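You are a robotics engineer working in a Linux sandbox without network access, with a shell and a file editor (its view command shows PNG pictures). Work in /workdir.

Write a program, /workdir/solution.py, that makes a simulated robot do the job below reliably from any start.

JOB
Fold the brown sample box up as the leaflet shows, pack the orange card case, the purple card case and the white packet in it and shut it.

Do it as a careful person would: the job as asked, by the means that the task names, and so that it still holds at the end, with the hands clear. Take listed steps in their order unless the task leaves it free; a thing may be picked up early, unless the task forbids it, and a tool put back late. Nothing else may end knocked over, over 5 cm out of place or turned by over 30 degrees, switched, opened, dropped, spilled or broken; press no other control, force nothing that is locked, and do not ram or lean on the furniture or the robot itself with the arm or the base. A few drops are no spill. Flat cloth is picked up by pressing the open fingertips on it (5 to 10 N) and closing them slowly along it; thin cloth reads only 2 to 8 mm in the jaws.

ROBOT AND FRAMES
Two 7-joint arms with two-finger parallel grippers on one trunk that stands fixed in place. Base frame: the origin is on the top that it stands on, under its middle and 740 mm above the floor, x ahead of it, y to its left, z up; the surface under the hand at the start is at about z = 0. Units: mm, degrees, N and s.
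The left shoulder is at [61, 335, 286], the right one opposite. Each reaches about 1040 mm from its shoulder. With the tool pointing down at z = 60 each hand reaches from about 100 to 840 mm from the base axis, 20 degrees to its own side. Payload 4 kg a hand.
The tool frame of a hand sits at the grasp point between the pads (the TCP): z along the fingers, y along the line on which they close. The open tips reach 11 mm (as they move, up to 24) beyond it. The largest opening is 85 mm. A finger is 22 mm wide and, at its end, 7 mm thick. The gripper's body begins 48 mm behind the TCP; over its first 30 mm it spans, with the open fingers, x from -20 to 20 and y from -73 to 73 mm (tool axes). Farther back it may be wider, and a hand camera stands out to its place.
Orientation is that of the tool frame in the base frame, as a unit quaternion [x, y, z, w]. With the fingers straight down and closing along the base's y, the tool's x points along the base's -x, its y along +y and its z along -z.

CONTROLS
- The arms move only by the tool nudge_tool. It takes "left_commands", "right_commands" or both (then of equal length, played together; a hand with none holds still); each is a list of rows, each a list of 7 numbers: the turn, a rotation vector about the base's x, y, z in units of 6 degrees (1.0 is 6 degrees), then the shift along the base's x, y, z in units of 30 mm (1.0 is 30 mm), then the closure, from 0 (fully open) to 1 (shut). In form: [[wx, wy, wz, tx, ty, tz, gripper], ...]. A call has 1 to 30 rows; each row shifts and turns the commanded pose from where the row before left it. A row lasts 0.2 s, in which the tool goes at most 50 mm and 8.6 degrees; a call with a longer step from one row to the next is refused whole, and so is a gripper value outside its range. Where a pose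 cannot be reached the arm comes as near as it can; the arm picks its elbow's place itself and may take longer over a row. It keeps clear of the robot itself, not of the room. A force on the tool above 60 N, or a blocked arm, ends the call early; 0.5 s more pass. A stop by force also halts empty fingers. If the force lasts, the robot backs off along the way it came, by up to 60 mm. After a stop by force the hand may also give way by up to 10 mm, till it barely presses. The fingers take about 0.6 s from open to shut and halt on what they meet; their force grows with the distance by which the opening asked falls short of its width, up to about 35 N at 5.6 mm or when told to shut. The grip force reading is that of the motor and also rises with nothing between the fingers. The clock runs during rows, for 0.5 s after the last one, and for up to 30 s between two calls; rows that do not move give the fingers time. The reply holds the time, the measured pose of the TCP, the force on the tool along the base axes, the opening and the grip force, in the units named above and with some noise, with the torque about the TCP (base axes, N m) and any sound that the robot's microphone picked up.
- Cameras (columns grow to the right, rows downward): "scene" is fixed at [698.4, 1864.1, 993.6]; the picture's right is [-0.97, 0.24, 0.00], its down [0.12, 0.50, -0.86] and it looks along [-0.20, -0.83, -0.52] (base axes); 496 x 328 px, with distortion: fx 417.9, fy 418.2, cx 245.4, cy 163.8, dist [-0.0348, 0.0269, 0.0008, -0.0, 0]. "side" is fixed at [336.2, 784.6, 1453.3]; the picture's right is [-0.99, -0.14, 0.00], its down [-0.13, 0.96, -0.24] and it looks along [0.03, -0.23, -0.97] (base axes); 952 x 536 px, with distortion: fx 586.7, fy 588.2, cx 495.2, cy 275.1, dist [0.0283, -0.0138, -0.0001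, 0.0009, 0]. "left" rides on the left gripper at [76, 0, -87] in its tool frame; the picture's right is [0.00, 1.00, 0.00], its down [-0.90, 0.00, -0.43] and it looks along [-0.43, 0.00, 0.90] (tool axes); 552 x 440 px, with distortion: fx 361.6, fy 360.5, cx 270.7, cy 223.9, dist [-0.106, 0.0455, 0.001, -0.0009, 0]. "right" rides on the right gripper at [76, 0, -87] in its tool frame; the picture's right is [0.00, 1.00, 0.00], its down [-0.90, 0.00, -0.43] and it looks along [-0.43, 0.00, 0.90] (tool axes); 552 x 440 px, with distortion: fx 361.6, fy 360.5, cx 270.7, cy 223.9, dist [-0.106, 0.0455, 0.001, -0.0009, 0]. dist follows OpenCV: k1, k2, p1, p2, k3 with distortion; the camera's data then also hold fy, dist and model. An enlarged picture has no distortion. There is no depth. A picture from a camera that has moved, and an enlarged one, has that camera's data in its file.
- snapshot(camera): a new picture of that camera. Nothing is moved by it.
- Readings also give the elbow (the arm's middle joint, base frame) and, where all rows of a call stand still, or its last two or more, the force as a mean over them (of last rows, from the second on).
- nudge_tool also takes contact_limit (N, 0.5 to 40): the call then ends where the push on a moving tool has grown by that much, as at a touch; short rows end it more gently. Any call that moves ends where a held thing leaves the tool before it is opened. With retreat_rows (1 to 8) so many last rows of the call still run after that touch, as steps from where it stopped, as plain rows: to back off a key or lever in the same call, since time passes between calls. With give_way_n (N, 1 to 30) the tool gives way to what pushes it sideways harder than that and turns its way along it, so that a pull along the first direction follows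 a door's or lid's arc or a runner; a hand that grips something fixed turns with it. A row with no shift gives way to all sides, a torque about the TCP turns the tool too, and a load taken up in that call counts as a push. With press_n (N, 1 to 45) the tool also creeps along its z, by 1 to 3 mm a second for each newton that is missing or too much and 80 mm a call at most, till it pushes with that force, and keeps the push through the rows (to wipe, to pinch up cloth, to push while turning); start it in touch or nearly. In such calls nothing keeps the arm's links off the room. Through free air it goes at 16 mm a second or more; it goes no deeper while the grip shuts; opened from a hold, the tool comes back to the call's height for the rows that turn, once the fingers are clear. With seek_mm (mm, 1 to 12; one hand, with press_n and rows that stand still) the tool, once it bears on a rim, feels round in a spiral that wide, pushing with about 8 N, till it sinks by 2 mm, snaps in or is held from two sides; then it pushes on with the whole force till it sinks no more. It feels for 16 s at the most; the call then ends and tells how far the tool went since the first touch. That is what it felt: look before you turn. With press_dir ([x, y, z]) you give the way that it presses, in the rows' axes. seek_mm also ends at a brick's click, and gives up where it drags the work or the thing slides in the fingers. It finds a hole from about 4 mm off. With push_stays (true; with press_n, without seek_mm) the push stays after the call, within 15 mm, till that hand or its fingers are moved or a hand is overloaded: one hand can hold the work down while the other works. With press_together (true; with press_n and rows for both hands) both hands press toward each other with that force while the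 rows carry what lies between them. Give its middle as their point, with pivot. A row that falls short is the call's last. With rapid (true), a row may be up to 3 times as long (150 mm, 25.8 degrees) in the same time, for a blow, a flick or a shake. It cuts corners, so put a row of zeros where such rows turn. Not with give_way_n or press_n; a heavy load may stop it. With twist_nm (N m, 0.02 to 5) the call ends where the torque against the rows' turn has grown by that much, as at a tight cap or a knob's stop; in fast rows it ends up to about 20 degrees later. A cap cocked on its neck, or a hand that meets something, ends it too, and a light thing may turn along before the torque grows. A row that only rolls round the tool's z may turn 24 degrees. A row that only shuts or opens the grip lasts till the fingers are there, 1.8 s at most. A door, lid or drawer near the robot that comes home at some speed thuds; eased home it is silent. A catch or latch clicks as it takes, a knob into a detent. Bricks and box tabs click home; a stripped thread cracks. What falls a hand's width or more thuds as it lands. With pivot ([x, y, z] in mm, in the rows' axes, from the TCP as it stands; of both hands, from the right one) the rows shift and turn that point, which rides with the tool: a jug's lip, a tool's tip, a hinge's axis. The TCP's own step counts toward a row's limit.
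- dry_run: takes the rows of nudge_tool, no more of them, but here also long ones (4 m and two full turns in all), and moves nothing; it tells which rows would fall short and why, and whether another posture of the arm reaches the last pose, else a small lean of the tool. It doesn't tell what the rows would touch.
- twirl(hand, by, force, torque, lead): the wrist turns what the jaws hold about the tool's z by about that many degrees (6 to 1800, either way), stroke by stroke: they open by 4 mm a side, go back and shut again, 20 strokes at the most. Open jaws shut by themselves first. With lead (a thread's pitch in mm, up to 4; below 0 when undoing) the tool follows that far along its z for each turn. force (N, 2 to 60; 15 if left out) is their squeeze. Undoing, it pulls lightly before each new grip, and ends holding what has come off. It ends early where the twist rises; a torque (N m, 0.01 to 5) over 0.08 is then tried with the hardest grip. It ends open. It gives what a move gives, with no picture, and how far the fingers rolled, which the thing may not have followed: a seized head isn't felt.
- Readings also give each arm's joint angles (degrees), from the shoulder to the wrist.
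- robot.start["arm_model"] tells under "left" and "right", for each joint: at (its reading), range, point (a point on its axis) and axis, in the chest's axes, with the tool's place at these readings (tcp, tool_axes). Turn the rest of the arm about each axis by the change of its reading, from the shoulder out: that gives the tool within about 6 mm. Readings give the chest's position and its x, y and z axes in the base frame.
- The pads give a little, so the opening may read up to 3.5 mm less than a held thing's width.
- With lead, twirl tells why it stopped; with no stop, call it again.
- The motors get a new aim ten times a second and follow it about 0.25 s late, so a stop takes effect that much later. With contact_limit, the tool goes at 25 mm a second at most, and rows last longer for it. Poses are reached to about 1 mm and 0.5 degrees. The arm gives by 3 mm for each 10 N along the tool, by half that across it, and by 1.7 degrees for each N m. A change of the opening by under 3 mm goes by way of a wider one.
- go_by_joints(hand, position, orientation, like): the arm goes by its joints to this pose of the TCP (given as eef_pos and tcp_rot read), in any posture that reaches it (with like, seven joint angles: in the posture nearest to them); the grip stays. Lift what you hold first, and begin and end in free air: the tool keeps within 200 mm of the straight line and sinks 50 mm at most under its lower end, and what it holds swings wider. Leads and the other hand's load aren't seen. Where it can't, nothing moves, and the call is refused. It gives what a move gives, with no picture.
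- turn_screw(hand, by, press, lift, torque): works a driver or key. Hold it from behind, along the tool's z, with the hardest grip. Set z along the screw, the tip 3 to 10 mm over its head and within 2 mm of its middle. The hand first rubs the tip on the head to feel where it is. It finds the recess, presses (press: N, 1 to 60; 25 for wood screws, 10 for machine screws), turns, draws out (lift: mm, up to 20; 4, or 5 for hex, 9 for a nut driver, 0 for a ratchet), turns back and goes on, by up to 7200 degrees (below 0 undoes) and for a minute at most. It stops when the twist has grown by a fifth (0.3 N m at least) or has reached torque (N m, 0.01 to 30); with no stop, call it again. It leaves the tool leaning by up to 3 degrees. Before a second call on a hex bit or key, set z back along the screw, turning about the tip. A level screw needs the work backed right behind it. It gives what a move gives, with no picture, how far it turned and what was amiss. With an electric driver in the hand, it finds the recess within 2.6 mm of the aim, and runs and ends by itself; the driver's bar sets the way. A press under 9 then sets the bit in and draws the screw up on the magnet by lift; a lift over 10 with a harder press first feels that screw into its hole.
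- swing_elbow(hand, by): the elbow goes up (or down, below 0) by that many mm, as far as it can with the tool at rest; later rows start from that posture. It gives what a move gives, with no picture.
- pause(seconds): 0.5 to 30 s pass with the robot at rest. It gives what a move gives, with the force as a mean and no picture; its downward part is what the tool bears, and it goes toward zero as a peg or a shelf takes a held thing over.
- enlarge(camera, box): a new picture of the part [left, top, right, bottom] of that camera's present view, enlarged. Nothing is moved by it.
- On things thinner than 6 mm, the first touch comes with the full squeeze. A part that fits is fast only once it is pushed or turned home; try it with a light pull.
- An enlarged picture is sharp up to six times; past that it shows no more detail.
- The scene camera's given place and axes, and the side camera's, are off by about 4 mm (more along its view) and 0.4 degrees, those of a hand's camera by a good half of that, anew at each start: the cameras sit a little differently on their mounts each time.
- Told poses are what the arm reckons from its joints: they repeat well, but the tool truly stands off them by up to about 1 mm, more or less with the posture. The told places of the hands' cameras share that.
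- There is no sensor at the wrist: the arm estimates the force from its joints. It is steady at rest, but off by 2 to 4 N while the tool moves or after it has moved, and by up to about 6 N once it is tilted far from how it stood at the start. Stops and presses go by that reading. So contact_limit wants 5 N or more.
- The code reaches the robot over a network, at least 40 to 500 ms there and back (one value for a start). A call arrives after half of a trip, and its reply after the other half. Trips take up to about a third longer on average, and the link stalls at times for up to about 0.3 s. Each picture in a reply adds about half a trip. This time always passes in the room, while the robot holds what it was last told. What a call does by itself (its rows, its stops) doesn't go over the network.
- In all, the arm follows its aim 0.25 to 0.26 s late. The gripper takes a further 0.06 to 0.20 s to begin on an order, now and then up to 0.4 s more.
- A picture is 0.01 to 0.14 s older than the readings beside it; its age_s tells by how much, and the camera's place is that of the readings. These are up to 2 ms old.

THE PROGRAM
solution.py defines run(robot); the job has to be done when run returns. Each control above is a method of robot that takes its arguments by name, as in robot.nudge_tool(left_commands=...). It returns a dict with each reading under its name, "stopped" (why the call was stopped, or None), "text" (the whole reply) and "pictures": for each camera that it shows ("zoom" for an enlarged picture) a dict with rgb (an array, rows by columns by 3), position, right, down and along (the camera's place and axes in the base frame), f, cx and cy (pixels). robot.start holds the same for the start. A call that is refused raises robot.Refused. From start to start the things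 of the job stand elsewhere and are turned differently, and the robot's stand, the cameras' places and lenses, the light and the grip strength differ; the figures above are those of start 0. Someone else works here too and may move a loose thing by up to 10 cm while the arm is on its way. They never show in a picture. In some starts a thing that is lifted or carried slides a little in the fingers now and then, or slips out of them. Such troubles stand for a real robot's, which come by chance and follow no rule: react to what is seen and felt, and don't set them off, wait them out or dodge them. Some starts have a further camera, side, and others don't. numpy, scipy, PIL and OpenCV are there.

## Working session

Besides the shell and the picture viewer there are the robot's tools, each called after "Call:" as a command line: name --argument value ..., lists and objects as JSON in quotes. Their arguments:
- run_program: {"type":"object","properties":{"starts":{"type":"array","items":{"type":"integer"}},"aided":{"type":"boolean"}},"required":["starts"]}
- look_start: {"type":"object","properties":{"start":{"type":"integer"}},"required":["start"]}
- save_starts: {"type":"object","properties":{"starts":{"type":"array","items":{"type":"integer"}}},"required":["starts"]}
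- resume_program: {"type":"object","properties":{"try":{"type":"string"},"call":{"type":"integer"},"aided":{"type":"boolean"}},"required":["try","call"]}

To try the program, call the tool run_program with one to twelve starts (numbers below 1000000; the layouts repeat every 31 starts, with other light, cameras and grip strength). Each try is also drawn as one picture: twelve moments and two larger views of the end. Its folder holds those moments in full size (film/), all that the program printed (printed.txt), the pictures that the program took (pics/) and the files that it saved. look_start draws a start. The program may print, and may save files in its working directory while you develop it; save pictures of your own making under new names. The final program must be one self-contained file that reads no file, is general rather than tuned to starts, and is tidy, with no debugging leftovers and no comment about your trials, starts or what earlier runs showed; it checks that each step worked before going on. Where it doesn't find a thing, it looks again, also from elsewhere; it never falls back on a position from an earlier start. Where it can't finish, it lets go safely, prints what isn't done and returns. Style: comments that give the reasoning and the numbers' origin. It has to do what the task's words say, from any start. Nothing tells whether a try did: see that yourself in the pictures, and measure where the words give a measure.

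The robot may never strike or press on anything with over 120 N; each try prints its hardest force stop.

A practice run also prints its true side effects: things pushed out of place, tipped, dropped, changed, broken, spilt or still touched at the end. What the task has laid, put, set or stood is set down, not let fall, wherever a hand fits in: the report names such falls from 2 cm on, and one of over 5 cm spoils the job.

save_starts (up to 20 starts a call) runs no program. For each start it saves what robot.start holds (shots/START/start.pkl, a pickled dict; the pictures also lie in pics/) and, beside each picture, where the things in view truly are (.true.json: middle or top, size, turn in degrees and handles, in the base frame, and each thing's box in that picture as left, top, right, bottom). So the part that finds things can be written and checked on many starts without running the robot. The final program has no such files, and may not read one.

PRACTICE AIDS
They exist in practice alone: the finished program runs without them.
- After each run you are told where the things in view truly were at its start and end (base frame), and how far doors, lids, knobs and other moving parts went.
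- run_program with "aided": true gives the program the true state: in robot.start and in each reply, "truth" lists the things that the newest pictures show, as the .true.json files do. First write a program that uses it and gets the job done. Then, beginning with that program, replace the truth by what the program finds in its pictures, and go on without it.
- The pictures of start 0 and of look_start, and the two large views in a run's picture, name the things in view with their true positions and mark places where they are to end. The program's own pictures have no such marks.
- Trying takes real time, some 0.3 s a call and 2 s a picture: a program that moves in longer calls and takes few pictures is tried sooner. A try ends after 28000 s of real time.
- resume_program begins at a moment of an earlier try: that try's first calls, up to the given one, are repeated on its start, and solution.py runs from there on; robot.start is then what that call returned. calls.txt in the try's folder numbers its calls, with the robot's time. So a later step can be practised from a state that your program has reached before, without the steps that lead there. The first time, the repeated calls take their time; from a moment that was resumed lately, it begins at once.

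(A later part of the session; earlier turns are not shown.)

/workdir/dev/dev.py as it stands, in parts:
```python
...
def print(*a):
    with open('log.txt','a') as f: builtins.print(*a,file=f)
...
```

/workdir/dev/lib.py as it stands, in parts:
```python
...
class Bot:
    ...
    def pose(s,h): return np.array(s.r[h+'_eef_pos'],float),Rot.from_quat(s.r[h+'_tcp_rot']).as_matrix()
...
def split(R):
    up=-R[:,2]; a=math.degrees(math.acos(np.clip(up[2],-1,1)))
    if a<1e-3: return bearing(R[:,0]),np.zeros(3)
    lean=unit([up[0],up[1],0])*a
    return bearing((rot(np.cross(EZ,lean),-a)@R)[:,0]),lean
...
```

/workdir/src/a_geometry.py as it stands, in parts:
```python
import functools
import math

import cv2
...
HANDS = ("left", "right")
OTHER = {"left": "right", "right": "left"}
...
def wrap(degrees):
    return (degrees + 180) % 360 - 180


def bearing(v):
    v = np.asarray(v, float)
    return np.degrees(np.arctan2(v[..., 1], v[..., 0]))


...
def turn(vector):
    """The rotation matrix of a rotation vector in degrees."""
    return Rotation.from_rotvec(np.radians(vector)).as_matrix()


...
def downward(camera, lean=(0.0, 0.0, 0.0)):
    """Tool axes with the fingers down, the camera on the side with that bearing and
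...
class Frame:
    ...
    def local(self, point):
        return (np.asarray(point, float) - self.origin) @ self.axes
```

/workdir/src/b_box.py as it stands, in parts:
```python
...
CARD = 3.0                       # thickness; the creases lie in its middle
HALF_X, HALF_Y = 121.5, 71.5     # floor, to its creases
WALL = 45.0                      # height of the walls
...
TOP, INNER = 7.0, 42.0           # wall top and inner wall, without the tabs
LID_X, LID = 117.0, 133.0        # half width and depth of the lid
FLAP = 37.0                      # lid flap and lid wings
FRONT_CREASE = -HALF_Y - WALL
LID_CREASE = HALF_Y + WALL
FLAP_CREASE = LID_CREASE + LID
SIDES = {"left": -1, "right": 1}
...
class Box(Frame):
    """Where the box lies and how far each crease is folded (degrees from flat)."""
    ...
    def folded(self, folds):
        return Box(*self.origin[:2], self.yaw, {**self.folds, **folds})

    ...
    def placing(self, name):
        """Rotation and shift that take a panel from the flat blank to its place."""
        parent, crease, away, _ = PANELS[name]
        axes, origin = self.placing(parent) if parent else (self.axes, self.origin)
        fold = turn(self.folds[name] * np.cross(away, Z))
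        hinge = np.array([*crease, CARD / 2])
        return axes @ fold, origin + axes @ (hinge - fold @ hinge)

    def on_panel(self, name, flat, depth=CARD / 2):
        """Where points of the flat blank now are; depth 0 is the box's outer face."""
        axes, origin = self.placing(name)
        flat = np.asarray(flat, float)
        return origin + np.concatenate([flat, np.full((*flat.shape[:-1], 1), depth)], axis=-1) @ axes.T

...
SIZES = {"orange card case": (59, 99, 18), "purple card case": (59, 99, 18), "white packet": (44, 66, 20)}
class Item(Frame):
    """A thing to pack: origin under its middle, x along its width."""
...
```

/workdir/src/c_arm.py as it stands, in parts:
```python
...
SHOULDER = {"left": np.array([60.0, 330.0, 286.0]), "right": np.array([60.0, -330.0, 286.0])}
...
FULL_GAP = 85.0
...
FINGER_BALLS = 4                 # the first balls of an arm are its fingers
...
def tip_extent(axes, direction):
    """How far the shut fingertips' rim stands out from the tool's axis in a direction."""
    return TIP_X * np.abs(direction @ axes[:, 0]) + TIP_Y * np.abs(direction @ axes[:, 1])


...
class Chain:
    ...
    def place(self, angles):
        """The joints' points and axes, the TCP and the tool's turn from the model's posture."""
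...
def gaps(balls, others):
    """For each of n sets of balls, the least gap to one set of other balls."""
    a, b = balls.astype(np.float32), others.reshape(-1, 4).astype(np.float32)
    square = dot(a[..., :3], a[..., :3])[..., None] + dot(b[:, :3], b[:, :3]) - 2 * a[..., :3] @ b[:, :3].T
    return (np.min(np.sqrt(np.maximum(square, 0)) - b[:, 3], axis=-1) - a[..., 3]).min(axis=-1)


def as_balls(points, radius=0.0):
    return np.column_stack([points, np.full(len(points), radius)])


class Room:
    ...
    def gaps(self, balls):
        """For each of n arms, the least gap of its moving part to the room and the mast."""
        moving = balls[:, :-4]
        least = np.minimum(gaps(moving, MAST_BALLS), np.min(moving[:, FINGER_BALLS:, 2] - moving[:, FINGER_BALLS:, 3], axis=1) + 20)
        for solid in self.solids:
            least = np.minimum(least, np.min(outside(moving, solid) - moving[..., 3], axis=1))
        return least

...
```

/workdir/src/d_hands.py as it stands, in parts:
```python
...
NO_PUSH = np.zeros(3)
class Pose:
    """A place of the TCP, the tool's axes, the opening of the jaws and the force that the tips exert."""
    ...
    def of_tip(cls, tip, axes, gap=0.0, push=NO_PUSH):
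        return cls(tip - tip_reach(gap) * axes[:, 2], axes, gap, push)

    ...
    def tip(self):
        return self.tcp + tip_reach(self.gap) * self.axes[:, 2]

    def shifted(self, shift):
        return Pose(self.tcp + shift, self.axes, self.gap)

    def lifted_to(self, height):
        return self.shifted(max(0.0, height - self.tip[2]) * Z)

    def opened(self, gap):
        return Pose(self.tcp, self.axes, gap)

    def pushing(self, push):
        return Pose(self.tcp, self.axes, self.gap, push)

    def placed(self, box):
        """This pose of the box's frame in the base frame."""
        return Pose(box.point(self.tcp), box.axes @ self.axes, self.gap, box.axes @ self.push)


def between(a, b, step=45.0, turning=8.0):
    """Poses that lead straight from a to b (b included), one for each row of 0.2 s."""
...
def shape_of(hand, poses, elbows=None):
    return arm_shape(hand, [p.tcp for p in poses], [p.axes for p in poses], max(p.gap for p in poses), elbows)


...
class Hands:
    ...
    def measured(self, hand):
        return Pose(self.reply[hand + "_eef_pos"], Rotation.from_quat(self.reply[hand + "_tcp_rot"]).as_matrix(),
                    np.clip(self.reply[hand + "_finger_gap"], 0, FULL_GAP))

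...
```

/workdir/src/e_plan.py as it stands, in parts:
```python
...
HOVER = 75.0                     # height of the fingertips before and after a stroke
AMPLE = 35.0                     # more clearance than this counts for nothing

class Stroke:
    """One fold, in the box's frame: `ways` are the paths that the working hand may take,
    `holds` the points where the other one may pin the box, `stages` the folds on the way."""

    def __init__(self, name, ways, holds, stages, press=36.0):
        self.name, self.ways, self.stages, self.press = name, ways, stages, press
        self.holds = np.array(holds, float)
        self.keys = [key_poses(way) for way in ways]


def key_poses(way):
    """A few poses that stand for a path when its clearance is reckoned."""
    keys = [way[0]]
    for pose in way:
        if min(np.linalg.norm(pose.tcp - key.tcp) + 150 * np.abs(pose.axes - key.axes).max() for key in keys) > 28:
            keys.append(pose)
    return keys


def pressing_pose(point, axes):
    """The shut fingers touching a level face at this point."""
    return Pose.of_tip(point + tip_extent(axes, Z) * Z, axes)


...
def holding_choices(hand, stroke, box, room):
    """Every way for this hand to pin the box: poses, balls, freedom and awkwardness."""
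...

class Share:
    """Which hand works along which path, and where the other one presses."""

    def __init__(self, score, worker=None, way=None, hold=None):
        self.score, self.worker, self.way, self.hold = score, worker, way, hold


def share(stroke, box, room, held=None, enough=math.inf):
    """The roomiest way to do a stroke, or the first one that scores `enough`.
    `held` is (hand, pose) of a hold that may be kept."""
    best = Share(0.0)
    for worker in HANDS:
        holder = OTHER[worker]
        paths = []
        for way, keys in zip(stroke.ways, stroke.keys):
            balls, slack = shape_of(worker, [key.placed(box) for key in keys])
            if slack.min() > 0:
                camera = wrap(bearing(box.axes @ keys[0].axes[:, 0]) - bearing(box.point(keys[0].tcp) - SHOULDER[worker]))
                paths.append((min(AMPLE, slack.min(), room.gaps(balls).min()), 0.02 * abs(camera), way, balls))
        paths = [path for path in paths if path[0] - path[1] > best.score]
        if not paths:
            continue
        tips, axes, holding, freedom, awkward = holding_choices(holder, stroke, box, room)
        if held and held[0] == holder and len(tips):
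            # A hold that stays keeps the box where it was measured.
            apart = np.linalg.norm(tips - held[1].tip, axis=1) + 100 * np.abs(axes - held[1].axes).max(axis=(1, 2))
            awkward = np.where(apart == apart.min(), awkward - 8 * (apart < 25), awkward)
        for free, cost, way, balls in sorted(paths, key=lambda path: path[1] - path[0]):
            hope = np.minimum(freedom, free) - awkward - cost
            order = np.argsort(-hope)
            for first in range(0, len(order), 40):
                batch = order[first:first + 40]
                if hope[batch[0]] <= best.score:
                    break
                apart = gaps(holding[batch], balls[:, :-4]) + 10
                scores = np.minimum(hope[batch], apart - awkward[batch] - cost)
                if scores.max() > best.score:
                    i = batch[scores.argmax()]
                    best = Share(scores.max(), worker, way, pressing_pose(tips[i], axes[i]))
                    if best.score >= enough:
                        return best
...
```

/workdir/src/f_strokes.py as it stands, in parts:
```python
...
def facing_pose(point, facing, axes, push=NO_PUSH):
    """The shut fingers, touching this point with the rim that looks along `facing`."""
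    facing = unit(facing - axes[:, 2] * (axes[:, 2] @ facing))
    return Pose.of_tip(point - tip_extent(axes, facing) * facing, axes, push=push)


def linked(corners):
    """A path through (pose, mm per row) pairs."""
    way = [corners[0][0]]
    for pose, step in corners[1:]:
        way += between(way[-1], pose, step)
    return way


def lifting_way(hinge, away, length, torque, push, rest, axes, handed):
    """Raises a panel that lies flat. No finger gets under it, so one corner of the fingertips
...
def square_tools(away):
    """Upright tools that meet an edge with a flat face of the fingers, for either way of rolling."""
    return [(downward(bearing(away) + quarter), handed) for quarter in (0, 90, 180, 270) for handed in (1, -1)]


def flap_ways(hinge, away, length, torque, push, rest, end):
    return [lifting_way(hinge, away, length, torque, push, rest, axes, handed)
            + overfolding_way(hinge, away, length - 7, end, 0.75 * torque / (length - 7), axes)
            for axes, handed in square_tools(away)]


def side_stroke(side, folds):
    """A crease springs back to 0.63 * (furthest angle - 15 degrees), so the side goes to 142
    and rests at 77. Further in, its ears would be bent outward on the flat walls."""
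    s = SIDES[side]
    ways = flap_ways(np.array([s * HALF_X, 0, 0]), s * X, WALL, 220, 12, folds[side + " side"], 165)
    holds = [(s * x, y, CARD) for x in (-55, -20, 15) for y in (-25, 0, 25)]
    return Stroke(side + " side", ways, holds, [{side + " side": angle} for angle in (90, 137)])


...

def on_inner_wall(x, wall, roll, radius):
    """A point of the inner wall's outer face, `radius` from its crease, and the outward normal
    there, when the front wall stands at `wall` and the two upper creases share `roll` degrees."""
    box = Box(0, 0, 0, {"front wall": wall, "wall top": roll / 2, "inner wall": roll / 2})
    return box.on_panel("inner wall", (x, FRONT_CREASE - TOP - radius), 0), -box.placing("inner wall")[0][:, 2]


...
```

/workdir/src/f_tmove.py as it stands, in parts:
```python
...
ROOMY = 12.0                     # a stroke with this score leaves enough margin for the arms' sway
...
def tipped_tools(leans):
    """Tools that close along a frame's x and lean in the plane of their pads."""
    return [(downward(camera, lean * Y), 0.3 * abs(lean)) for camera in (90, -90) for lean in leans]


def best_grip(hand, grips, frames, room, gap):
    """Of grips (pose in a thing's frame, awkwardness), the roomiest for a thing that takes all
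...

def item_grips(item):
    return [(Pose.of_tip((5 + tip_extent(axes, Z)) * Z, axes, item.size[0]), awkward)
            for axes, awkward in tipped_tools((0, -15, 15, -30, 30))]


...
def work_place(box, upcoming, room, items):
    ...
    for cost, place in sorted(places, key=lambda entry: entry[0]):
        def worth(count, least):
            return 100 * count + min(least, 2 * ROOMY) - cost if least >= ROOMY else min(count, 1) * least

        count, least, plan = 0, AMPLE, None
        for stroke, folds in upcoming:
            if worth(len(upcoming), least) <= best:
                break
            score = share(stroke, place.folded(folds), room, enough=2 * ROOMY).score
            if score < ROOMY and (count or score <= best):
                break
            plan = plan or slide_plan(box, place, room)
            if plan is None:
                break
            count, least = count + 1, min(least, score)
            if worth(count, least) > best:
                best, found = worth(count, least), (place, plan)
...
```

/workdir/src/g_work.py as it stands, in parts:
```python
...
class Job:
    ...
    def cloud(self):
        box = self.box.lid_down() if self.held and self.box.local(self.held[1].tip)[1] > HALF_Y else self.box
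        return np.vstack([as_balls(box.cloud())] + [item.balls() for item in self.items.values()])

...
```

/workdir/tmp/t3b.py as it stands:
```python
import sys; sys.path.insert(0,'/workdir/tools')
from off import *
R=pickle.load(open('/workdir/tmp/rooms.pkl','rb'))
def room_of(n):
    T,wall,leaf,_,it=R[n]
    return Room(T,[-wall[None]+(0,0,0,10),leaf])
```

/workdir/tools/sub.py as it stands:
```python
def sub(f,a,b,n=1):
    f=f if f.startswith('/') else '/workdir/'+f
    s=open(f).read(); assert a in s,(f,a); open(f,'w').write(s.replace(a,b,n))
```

```bash
cd /workdir; cp -r src tmp/src_0500; python3 - <<'E'
s=open('src/f_strokes.py').read()
a=s.index("def on_inner_wall(x, wall, roll, radius):")
head=s[:a]
head=head.replace('''    """A crease springs back to 0.63 * (furthest angle - 15 degrees), so the side goes to 142
    and rests at 77. Further in, its ears would be bent outward on the flat walls."""''','''    """A crease springs back to about 0.63 * (furthest angle - 20 degrees). The roots of its ears
    stop a side near 145 degrees, so it comes to rest near 77; the front wall squares it later."""''')
tail='''def on_inner_wall(x, wall, top, inner, radius):
    """A point of the inner wall's outer face, `radius` from its crease, and the outward normal there."""
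    box = Box(0, 0, 0, {"front wall": wall, "wall top": top, "inner wall": inner})
    return box.on_panel("inner wall", (x, FRONT_CREASE - TOP - radius), 0), -box.placing("inner wall")[0][:, 2]


def kinking_way(x, axes):
    """Pushes the upright panel on. The sides stop the front wall near 98 degrees, so the wall
    top's crease yields. Going further would jam the panel on the ears; the hand leaves instead."""
    way = []
    for folds in ((83, 12, 11), (89, 12, 11), (95, 13, 12), (98, 19, 13), (98, 26, 14), (98, 34, 14), (98, 42, 14), (98, 50, 14)):
        face, outward = on_inner_wall(x, *folds, 35)
        way.append(facing_pose(face, Y, axes, -9 * outward))
    last = way[-1].shifted(0 * Z)
    return way + linked([(way[-1], 0), (last.shifted(14 * Z - 5 * Y), 8), (last.shifted(32 * Z - 35 * Y), 12), (last.shifted(55 * Z - 65 * Y), 20)])


def front_wall_stroke(folds):
    """Front wall, wall top and inner wall go up as one panel, by the edge between the tabs."""
    rest = folds["front wall"] + (folds["wall top"] + folds["inner wall"]) / 2
    ways = [lifting_way(np.array([x, -HALF_Y, 0]), -Y, WALL + TOP + INNER, 400, 13, rest, axes, handed) + kinking_way(x, axes)
            for x in (-25, 0, 25) for axes, handed in square_tools(-Y) if abs(axes[1, 1]) > 0.5]
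    holds = [(x, y, CARD) for x in (-70, -35, 0, 35, 70) for y in (15, 35)]
    return Stroke("front wall", ways, holds, [{"front wall": 90}], press=40)


def rolling_way(wall, roll, camera):
    """The fingertips' end face carries the inner wall's edge over and down, with the front wall
    kept under 86 degrees so that the ears can slip beneath the wall top. Level, the panel lies on
    the ears and takes some 35 N; pushed ever more outward it then snaps down to the front wall.
    A press on the wall top clicks the tabs into their slots."""
    def at(tip, push, lean):
        return Pose.of_tip(np.array(tip, float), downward(camera, lean * Y), push=push)

    def on_edge(wall, slope, push, lean):
        top = min(slope - wall - 10, 90)
        return at(on_inner_wall(0, wall, top, slope - wall - top, INNER + 0.5)[0], push, lean)

    first = wall + roll
    touch = on_edge(wall, first, NO_PUSH, -12)
    way = linked([(touch.shifted(25 * Z), 0), (touch.shifted(4 * Z), 12), (touch.pushing((0, 2, -11)), 4)])
    for slope in np.arange(187, first + 4, -8)[::-1]:
        way.append(on_edge(np.interp(slope, (min(first + 15, 149), 150, 190), (wall, 76, 84)), slope,
                           (0, np.interp(slope, (90, 150, 180), (5, 2, -2)), np.interp(slope, (90, 140), (-11, -8))),
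                           np.interp(slope, (110, 190), (-12, 15))))
    # Places of the fingertips (y, z) and forces (y, z) as the panel gives way.
    for y, z, outward, down in ((-26, 41, 2, 24), (-26, 40, 11, 31), (-26.5, 39, 16, 34), (-29, 34, 20, 30), (-30, 32, 28, 27)):
        way += between(way[-1], at((0, y, z), (0, -outward, -down), 15), 3.5)
    home = at((0, -53, 13), (0, -21, 0), 8)
    clear = at((0, -35, 16), NO_PUSH, 8)
    top = at((0, -67, WALL + CARD), NO_PUSH, 0)
    pressed = top.pushing(-34 * Z)
    return way + linked([(way[-1], 0), (home, 3.5), (home, 1), (home.shifted(0 * Z), 6), (clear, 8), (clear.lifted_to(66), 20),
                         (top.shifted(18 * Z), 20), (top.shifted(2 * Z), 8), (pressed, 4), (pressed, 1),
                         (top.shifted(2 * Z), 7), (top.lifted_to(HOVER + 10), 20)])[1:]


def roll_stroke(folds):
    """The hold lies in line with the outward push, so that the box cannot turn about it."""
    ways = [rolling_way(folds["front wall"], folds["wall top"] + folds["inner wall"], camera) for camera in (90, -90)]
    holds = [(0, y, CARD) for y in (55, 95, 140, 185)]
    return Stroke("inner wall", ways, holds, [{"front wall": 90}], press=46)


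def back_wall_stroke(folds):
    """Lifting the long lid would bend the wrong crease. So the back wall is pinned instead and the
    tray tipped up by a side: that breaks the wall's crease and leaves the lid's end off the table."""
    def tipped(pose, angle):
        hinge = np.array([0, HALF_Y, CARD / 2])
        return Pose.of_tip(hinge + turn(-angle * X) @ (pose.tip - hinge), turn(-angle * X) @ pose.axes)

    ways = []
    for s, camera, lean in itertools.product((-1, 1), (90, -90), (-30, -15)):
        grip = Pose.of_tip(np.array([s * HALF_X, -5, 20.0]), downward(camera, lean * Y))
        wide = grip.opened(30)
        arc = [tipped(grip, angle) for angle in np.arange(0, 55, 6)]
        ways.append(linked([(wide.lifted_to(HOVER), 0), (wide, 20)]) + [grip] * 4 + arc + arc[::-1] + [wide] * 3
                    + between(wide, wide.lifted_to(HOVER), 25))
    return Stroke("back wall", ways, [(x, 102, CARD) for x in (-45, 0, 45)], [{}], press=30)


def wing_stroke(side, folds):
    """Pressed nearly flat on the lid, a wing comes to rest upright, as it must to pass inside the side."""
    s = SIDES[side]
    ways = flap_ways(np.array([s * LID_X, 197, 0]), s * X, FLAP, 200, 13, folds[side + " lid wing"], 177)
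    holds = [(s * x, y, CARD) for x in (-55, -20, 15) for y in (170, 195, 220)]
    return Stroke(side + " lid wing", ways, holds, [{side + " lid wing": 90}], press=40)


def flap_stroke(folds):
    """The box has no catch: the flap's spring against the inner wall is what keeps the lid down.
    So it is bent no further than tucking it in takes, and comes to rest near 50 degrees."""
    ways = flap_ways(np.array([0, FLAP_CREASE, 0]), Y, FLAP, 330, 17, folds["lid flap"], 106)
    holds = [(x, y, CARD) for x in (-15, 0, 15) for y in (132, 150)]
    return Stroke("lid flap", ways, holds, [{"lid flap": 90}], press=44)


def behind_lid(wall, lid, axes):
    """The fingers pushing the lid on: with their flank on its end while it leans back over them,
    then with their rim on its outer face, ever nearer to the crease to leave the flap free."""
    box = Box(0, 0, 0, {"back wall": wall, "lid": lid})
    upright = bearing(-axes[1:, 2])
    radius = np.interp(wall + lid, (upright, 110, 150), (LID - 12, 85, 70))
    end, spot = box.on_panel("lid", [(0, FLAP_CREASE + 1), (0, LID_CREASE + radius)], 0)
    point = end + min(13, end[2] - 8) * axes[:, 2] if wall + lid < upright else spot
    return facing_pose(point, -Y, axes, 220 / radius * box.placing("lid")[0][:, 2])


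def raising_legs(folds, camera, lean):
    """One hand's part in shutting the box: it raises the back wall, brings the lid over, and then
    pins it beside its crease, which holds the box and takes the spring out of the lid."""
    wall, lid = folds["back wall"], folds["lid"]
    axes = downward(camera, lean * Y)
    touch = behind_lid(wall, lid, axes).pushing(NO_PUSH)
    beside = touch.shifted(32 * Y)          # beyond the flap, which overhangs the lid's end
    bent = max(lid, 15)
    rising = linked([(beside.lifted_to(max(HOVER, beside.tip[2]) + 25), 0), (beside, 25), (touch, 8)])
    rising += [behind_lid(angle, np.interp(angle, (wall, wall + 12), (lid, bent)), axes) for angle in np.arange(90, wall, -5.5)[::-1]]
    rising += [behind_lid(90, angle, axes) for angle in np.arange(57, bent, -5)[::-1]]
    over = behind_lid(90, 63, axes)
    pin = facing_pose(Box(0, 0, 0, {"back wall": 90, "lid": 63}).on_panel("lid", (0, LID_CREASE + 11), 0), -Y, downward(camera))
    pinning = linked([(over, 0), (over.shifted(8 * Z + 5 * Y), 5), (pin.shifted(14 * Z + 3 * Y), 14), (pin.shifted(3 * Z), 5), (pin.pushing(-20 * Z), 4)])
    leaving = linked([(pin, 0), (pin.shifted(6 * Z), 4), (pin.shifted(50 * Z + 70 * Y), 25)])
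    return [rising, [behind_lid(90, 60, axes), over], pinning, leaving]


def tucking_legs(folds, camera, lean):
    """The other hand's part: it pins the front wall, leaning out from under the flap, and stays till
    the lid is so low that the box cannot shoot away. Then it tucks the flap in and presses the lid flush."""
    axes = downward(camera, -15 * Y)

    def on_flap(lid, flap, force):
        box = Box(0, 0, 0, {"back wall": 90, "lid": lid, "lid flap": flap})
        return facing_pose(box.on_panel("lid flap", (0, FLAP_CREASE + 27), 0), Y, axes, -force * box.placing("lid")[0][:, 1])

    hold = pressing_pose(np.array([0, -69, WALL + CARD]), downward(camera, -lean * Y))
    rest = min(folds["lid flap"], 75)
    waiting = on_flap(57, rest, 0).shifted(18 * Z - 22 * Y)
    off = linked([(hold, 0), (hold.shifted(4 * Z), 5), (hold.shifted(6 * Z - 48 * Y), 15), (waiting, 25)])
    touching = linked([(waiting, 0), (on_flap(63, rest, 0).shifted(9 * Z - 4 * Y), 12), (on_flap(64, rest + 3, 1), 4)])
    # The flap's edge clears the inner wall from 97 degrees on, as it comes level with the wall top.
    tucks = [on_flap(*state) for state in ((65, 78, 3), (66, 90, 4), (68, 98, 4), (72, 98, 4), (76, 97, 4))]
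    free = tucks[-1].shifted(-13 * Y)
    lid = pressing_pose(np.array([0, -47, WALL + CARD + 0.5]), axes)
    tucking = linked([(touching[-1], 0), *((pose, 4) for pose in tucks), (free, 3), (free.shifted(45 * Z), 15),
                      (lid.shifted(47 * Z), 15), (lid.shifted(32 * Z), 10), (lid.shifted(15 * Z), 4)])
    flush, top = (pressing_pose(np.array([0, y, WALL + CARD + 0.5]), downward(camera)) for y in (-47, -68))
    pressing = linked([(tucking[-1], 0), (flush, 3), (flush, 1), (flush.shifted(9 * Z), 5), (top.shifted(9 * Z), 12), (top.shifted(2 * Z), 5)])
    pressing += linked([(pressing[-1], 0), (top.pushing(-24 * Z), 4), (top.shifted(3 * Z), 6), (top.shifted(50 * Z), 20)])
    return [[hold], off, touching, tucking, pressing]


def closing_duet(folds):
    cameras = range(0, 360, 45)
    return Duet("lid", [raising_legs(folds, camera, lean) for lean in (20, 5) for camera in cameras],
                [tucking_legs(folds, camera, lean) for lean in (30, 42) for camera in cameras], press=30)


# The leaflet's steps up to the packing: the stroke, the folds that it should leave, and the least
# angles at which it counts as done.
SQUARED = dict.fromkeys(("front wall", "wall top", "inner wall", "left side", "right side", "left front ear", "right front ear"), 90)
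STEPS = (
    [(functools.partial(side_stroke, side), {side + " side": 76}, 62) for side in SIDES]
    + [(functools.partial(ear_stroke, side, "front"), {side + " front ear": 80}, 62) for side in SIDES]
    + [(front_wall_stroke, {"front wall": 56, "wall top": 25}, 58), (roll_stroke, SQUARED, 600)]
    + [(functools.partial(ear_stroke, side, "back"), {side + " back ear": 80}, 66) for side in SIDES]
    + [(back_wall_stroke, {"back wall": 9, "lid": 5}, 7)]
    + [(functools.partial(wing_stroke, side), {side + " lid wing": 90}, 85) for side in SIDES]
    + [(flap_stroke, {"lid flap": 51}, 38)])
'''
open('src/f_strokes.py','w').write(head+tail)
g=open('src/a_geometry.py').read()
open('src/a_geometry.py','w').write(g.replace("import functools\n","import functools\nimport itertools\n"))
E
grep -n "def share" -A40 src/e_plan.py | head -5
```

```text
63:def share(stroke, box, room, held=None, enough=math.inf):
64-    """The roomiest way to do a stroke, or the first one that scores `enough`.
65-    `held` is (hand, pose) of a hold that may be kept."""
66-    best = Share(0.0)
67-    for worker in HANDS:
```

```bash
cd /workdir; python3 - <<'E'
s=open('src/e_plan.py').read()
a=s.index("class Stroke:"); b=s.index("def key_poses(way):"); c=s.index("class Share:")
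mid=s[b:c]
new='''class Share:
    """Which hand works, where the other one presses, and the paths that they take in turn."""

    def __init__(self, score, worker=None, hold=None, legs=()):
        self.score, self.worker, self.hold, self.legs = score, worker, hold, legs


def reach_of(hand, keys, box, room):
    """The arm's balls at these poses of the box's frame, its least freedom there, and a small
    cost for the wrist's roll."""
    balls, slack = shape_of(hand, [key.placed(box) for key in keys])
    free = min(AMPLE, slack.min(), room.gaps(balls).min()) if slack.min() > 0 else slack.min()
    roll = wrap(bearing(box.axes @ keys[0].axes[:, 0]) - bearing(box.point(keys[0].tcp) - SHOULDER[hand]))
    return balls, free, 0.02 * abs(roll)


class Stroke:
    """One fold, in the box's frame: `ways` are the paths that the working hand may take,
    `holds` the points where the other one may pin the box, `stages` the folds on the way."""

    def __init__(self, name, ways, holds, stages, press=36.0):
        self.name, self.ways, self.stages, self.press = name, ways, stages, press
        self.holds = np.array(holds, float)
        self.keys = [key_poses(way) for way in ways]

    def share(self, box, room, held=None, enough=math.inf):
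        """The roomiest way to do it, or the first one that scores `enough`.
        `held` is (hand, pose) of a hold that may be kept."""
        best = Share(0.0)
        for worker in HANDS:
            holder = OTHER[worker]
            paths = [(*reach_of(worker, keys, box, room), way) for way, keys in zip(self.ways, self.keys)]
            paths = [path for path in paths if path[1] - path[2] > best.score]
            if not paths:
                continue
            tips, axes, holding, freedom, awkward = holding_choices(holder, self, box, room)
            if held and held[0] == holder and len(tips):
                # A hold that stays keeps the box where it was measured.
                apart = np.linalg.norm(tips - held[1].tip, axis=1) + 100 * np.abs(axes - held[1].axes).max(axis=(1, 2))
                awkward = np.where(apart == apart.min(), awkward - 8 * (apart < 25), awkward)
            for balls, free, cost, way in sorted(paths, key=lambda path: path[2] - path[1]):
                hope = np.minimum(freedom, free) - awkward - cost
                order = np.argsort(-hope)
                for first in range(0, len(order), 40):
                    batch = order[first:first + 40]
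                    if hope[batch[0]] <= best.score:
                        break
                    apart = gaps(holding[batch], balls[:, :-4]) + 10
                    scores = np.minimum(hope[batch], apart - awkward[batch] - cost)
                    if scores.max() > best.score:
                        i = batch[scores.argmax()]
                        best = Share(scores.max(), worker, pressing_pose(box.local(tips[i]), box.axes.T @ axes[i]), [way])
                        if best.score >= enough:
                            return best
        return best


class Duet:
    """A fold in which the hands take turns. `leading` and `answering` are the choices for each,
    as lists of paths; an answer begins with the pose that pins the box, clear of the `stage`."""

    def __init__(self, name, leading, answering, stage, press):
        self.name, self.stage, self.press = name, stage, press
        self.parts = [[(legs, [key_poses(leg) + leg[-1:] for leg in legs]) for legs in choices] for choices in (leading, answering)]

    def choices(self, hand, part, box, room):
        for legs, keys in part:
            balls, free, cost = reach_of(hand, sum(keys, []), box, room)
            if free > cost:
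                yield np.split(balls, np.cumsum([len(leg) for leg in keys])[:-1]), free, cost, legs

    def share(self, box, room, held=None, enough=math.inf):
        best = Share(0.0)
        card = box.folded(self.stage).cloud()
        card = as_balls(card[card[:, 2] > WALL + 15])
        for worker in HANDS:
            leads = list(self.choices(worker, self.parts[0], box, room))
            answers = [(balls, min(free, gaps(balls[0][:, :FINGER_BALLS + 7], card).min() + 20), cost, legs)
                       for balls, free, cost, legs in self.choices(OTHER[worker], self.parts[1], box, room)] if leads else []
            pairs = [(min(lead[1], answer[1]), lead[2] + answer[2], lead, answer) for lead in leads for answer in answers]
            for free, cost, lead, answer in sorted(pairs, key=lambda pair: pair[1] - pair[0]):
                if free - cost <= best.score:
                    break
                turns = [answer[0][0], *itertools.chain(*zip(lead[0], answer[0][1:]))]
                apart = min(gaps(moving[:, :-4], waiting[-1]).min() for waiting, moving in zip(turns, turns[1:])) + 10
                if min(free, apart) - cost > best.score:
                    best = Share(min(free, apart) - cost, worker, answer[3][0][0], list(itertools.chain(*zip(lead[3], answer[3][1:]))))
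                    if best.score >= enough:
                        return best
        return best

'''
open('src/e_plan.py','w').write(s[:a]+mid+new)
import sys; sys.path.insert(0,'tools')
from sub import sub
sub('src/f_strokes.py','for camera in cameras], press=30)','for camera in cameras],\n                {"back wall": 90, "lid": 57}, press=30)')
sub('src/f_tmove.py','share(stroke, place.folded(folds), room, enough=2 * ROOMY).score','stroke.share(place.folded(folds), room, enough=2 * ROOMY).score')
sub('src/f_tmove.py','''def item_grips(item):
    return [(Pose.of_tip((5 + tip_extent(axes, Z)) * Z, axes, item.size[0]), awkward)
            for axes, awkward in tipped_tools((0, -15, 15, -30, 30))]
''','''def item_grips(item, leans=(0, -15, 15, -30, 30), across=0):
    """The pads low on an item's sides (`across` 0) or ends (1)."""
    tools = [(turn(90 * across * Z) @ axes, awkward) for axes, awkward in tipped_tools(leans)]
    return [(Pose.of_tip((5 + tip_extent(axes, Z)) * Z, axes, item.size[across]), awkward) for axes, awkward in tools]


def packing_choices(item, box, taken):
    """An item's possible places in the box, and its grips. The cases lie left and right, with room
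    for the knuckles toward the sides. The packet goes between them, so it is held by its ends."""
    if item.name == "white packet":
        spots, grips = [(0, 6)], item_grips(item, (0, -15, 15), 1)
    else:
        spots, grips = [(-63, 2), (63, 2)], item_grips(item, (0, -15, 15))
    points = [box.point((*spot, CARD)) for spot in spots]
    return [Item(item.name, *point[:2], box.yaw + half, CARD) for point in points for half in (0, 180)
            if all(np.linalg.norm(other.origin - point) > 40 for other in taken)], grips


class Packing:
    """Stands for the packing among the strokes, when a place for the box is sought."""
    name = "packing"

    @staticmethod
    def share(box, room, held=None, enough=math.inf):
        scores = []
        for name in list(SIZES)[1:]:
            places, grips = packing_choices(Item(name, 0, 0, 0), box, [])
            scores += [max(best_grip(hand, grips, [place], room, FULL_GAP)[0] for hand in HANDS) for place in places[::2]]
        return Share(min(scores))
''')
E
cat > tmp/t7.py <<'E'
from t3b import *
room=room_of(26)
folds={}
for make,after,_ in STEPS: folds.update(after)
t=time.time(); D=closing_duet(Box(0,0,0,folds).folds); print('make',time.time()-t)
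for p in ((371,-74,-171),(430,-90,175),(400,0,180),(400,0,0),(400,0,-90),(400,0,90),(450,0,135)):
    B=Box(*p,folds); t=time.time(); s=D.share(B,room); print(p,round(s.score,1),s.worker,[len(l) for l in s.legs], s.worker and (bearing(s.legs[0][0].axes[:,0]).round(),bearing(s.hold.axes[:,0]).round(),s.hold.axes[:,2].round(2)),round(time.time()-t,2),round(Packing.share(B,room).score,1))
E
cd tmp; timeout 300 python3 t7.py
```

```text
make 0.3703486919403076
(371, -74, -171) 4.3 right [32, 10, 2, 8, 15, 34, 7, 26] (np.float64(180.0), np.float64(180.0), array([ 0.  ,  0.67, -0.74])) 0.07 35.0
(430, -90, 175) 32.0 right [32, 10, 2, 8, 15, 34, 7, 27] (np.float64(180.0), np.float64(-90.0), array([ 0.  ,  0.67, -0.74])) 0.05 35.0
(400, 0, 180) 25.2 right [32, 10, 2, 8, 15, 34, 7, 27] (np.float64(180.0), np.float64(-90.0), array([ 0.  ,  0.67, -0.74])) 0.03 34.3
(400, 0, 0) 25.2 left [32, 10, 2, 8, 15, 34, 7, 27] (np.float64(0.0), np.float64(-90.0), array([ 0.  ,  0.67, -0.74])) 0.03 34.3
(400, 0, -90) 0.0 None [] None 0.02 35.0
(400, 0, 90) 0.3 left [32, 9, 2, 8, 15, 34, 7, 27] (np.float64(180.0), np.float64(-41.0), array([ 0.  ,  0.5 , -0.87])) 0.05 35.0
(450, 0, 135) 0.0 None [] None 0.03 35.0
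```

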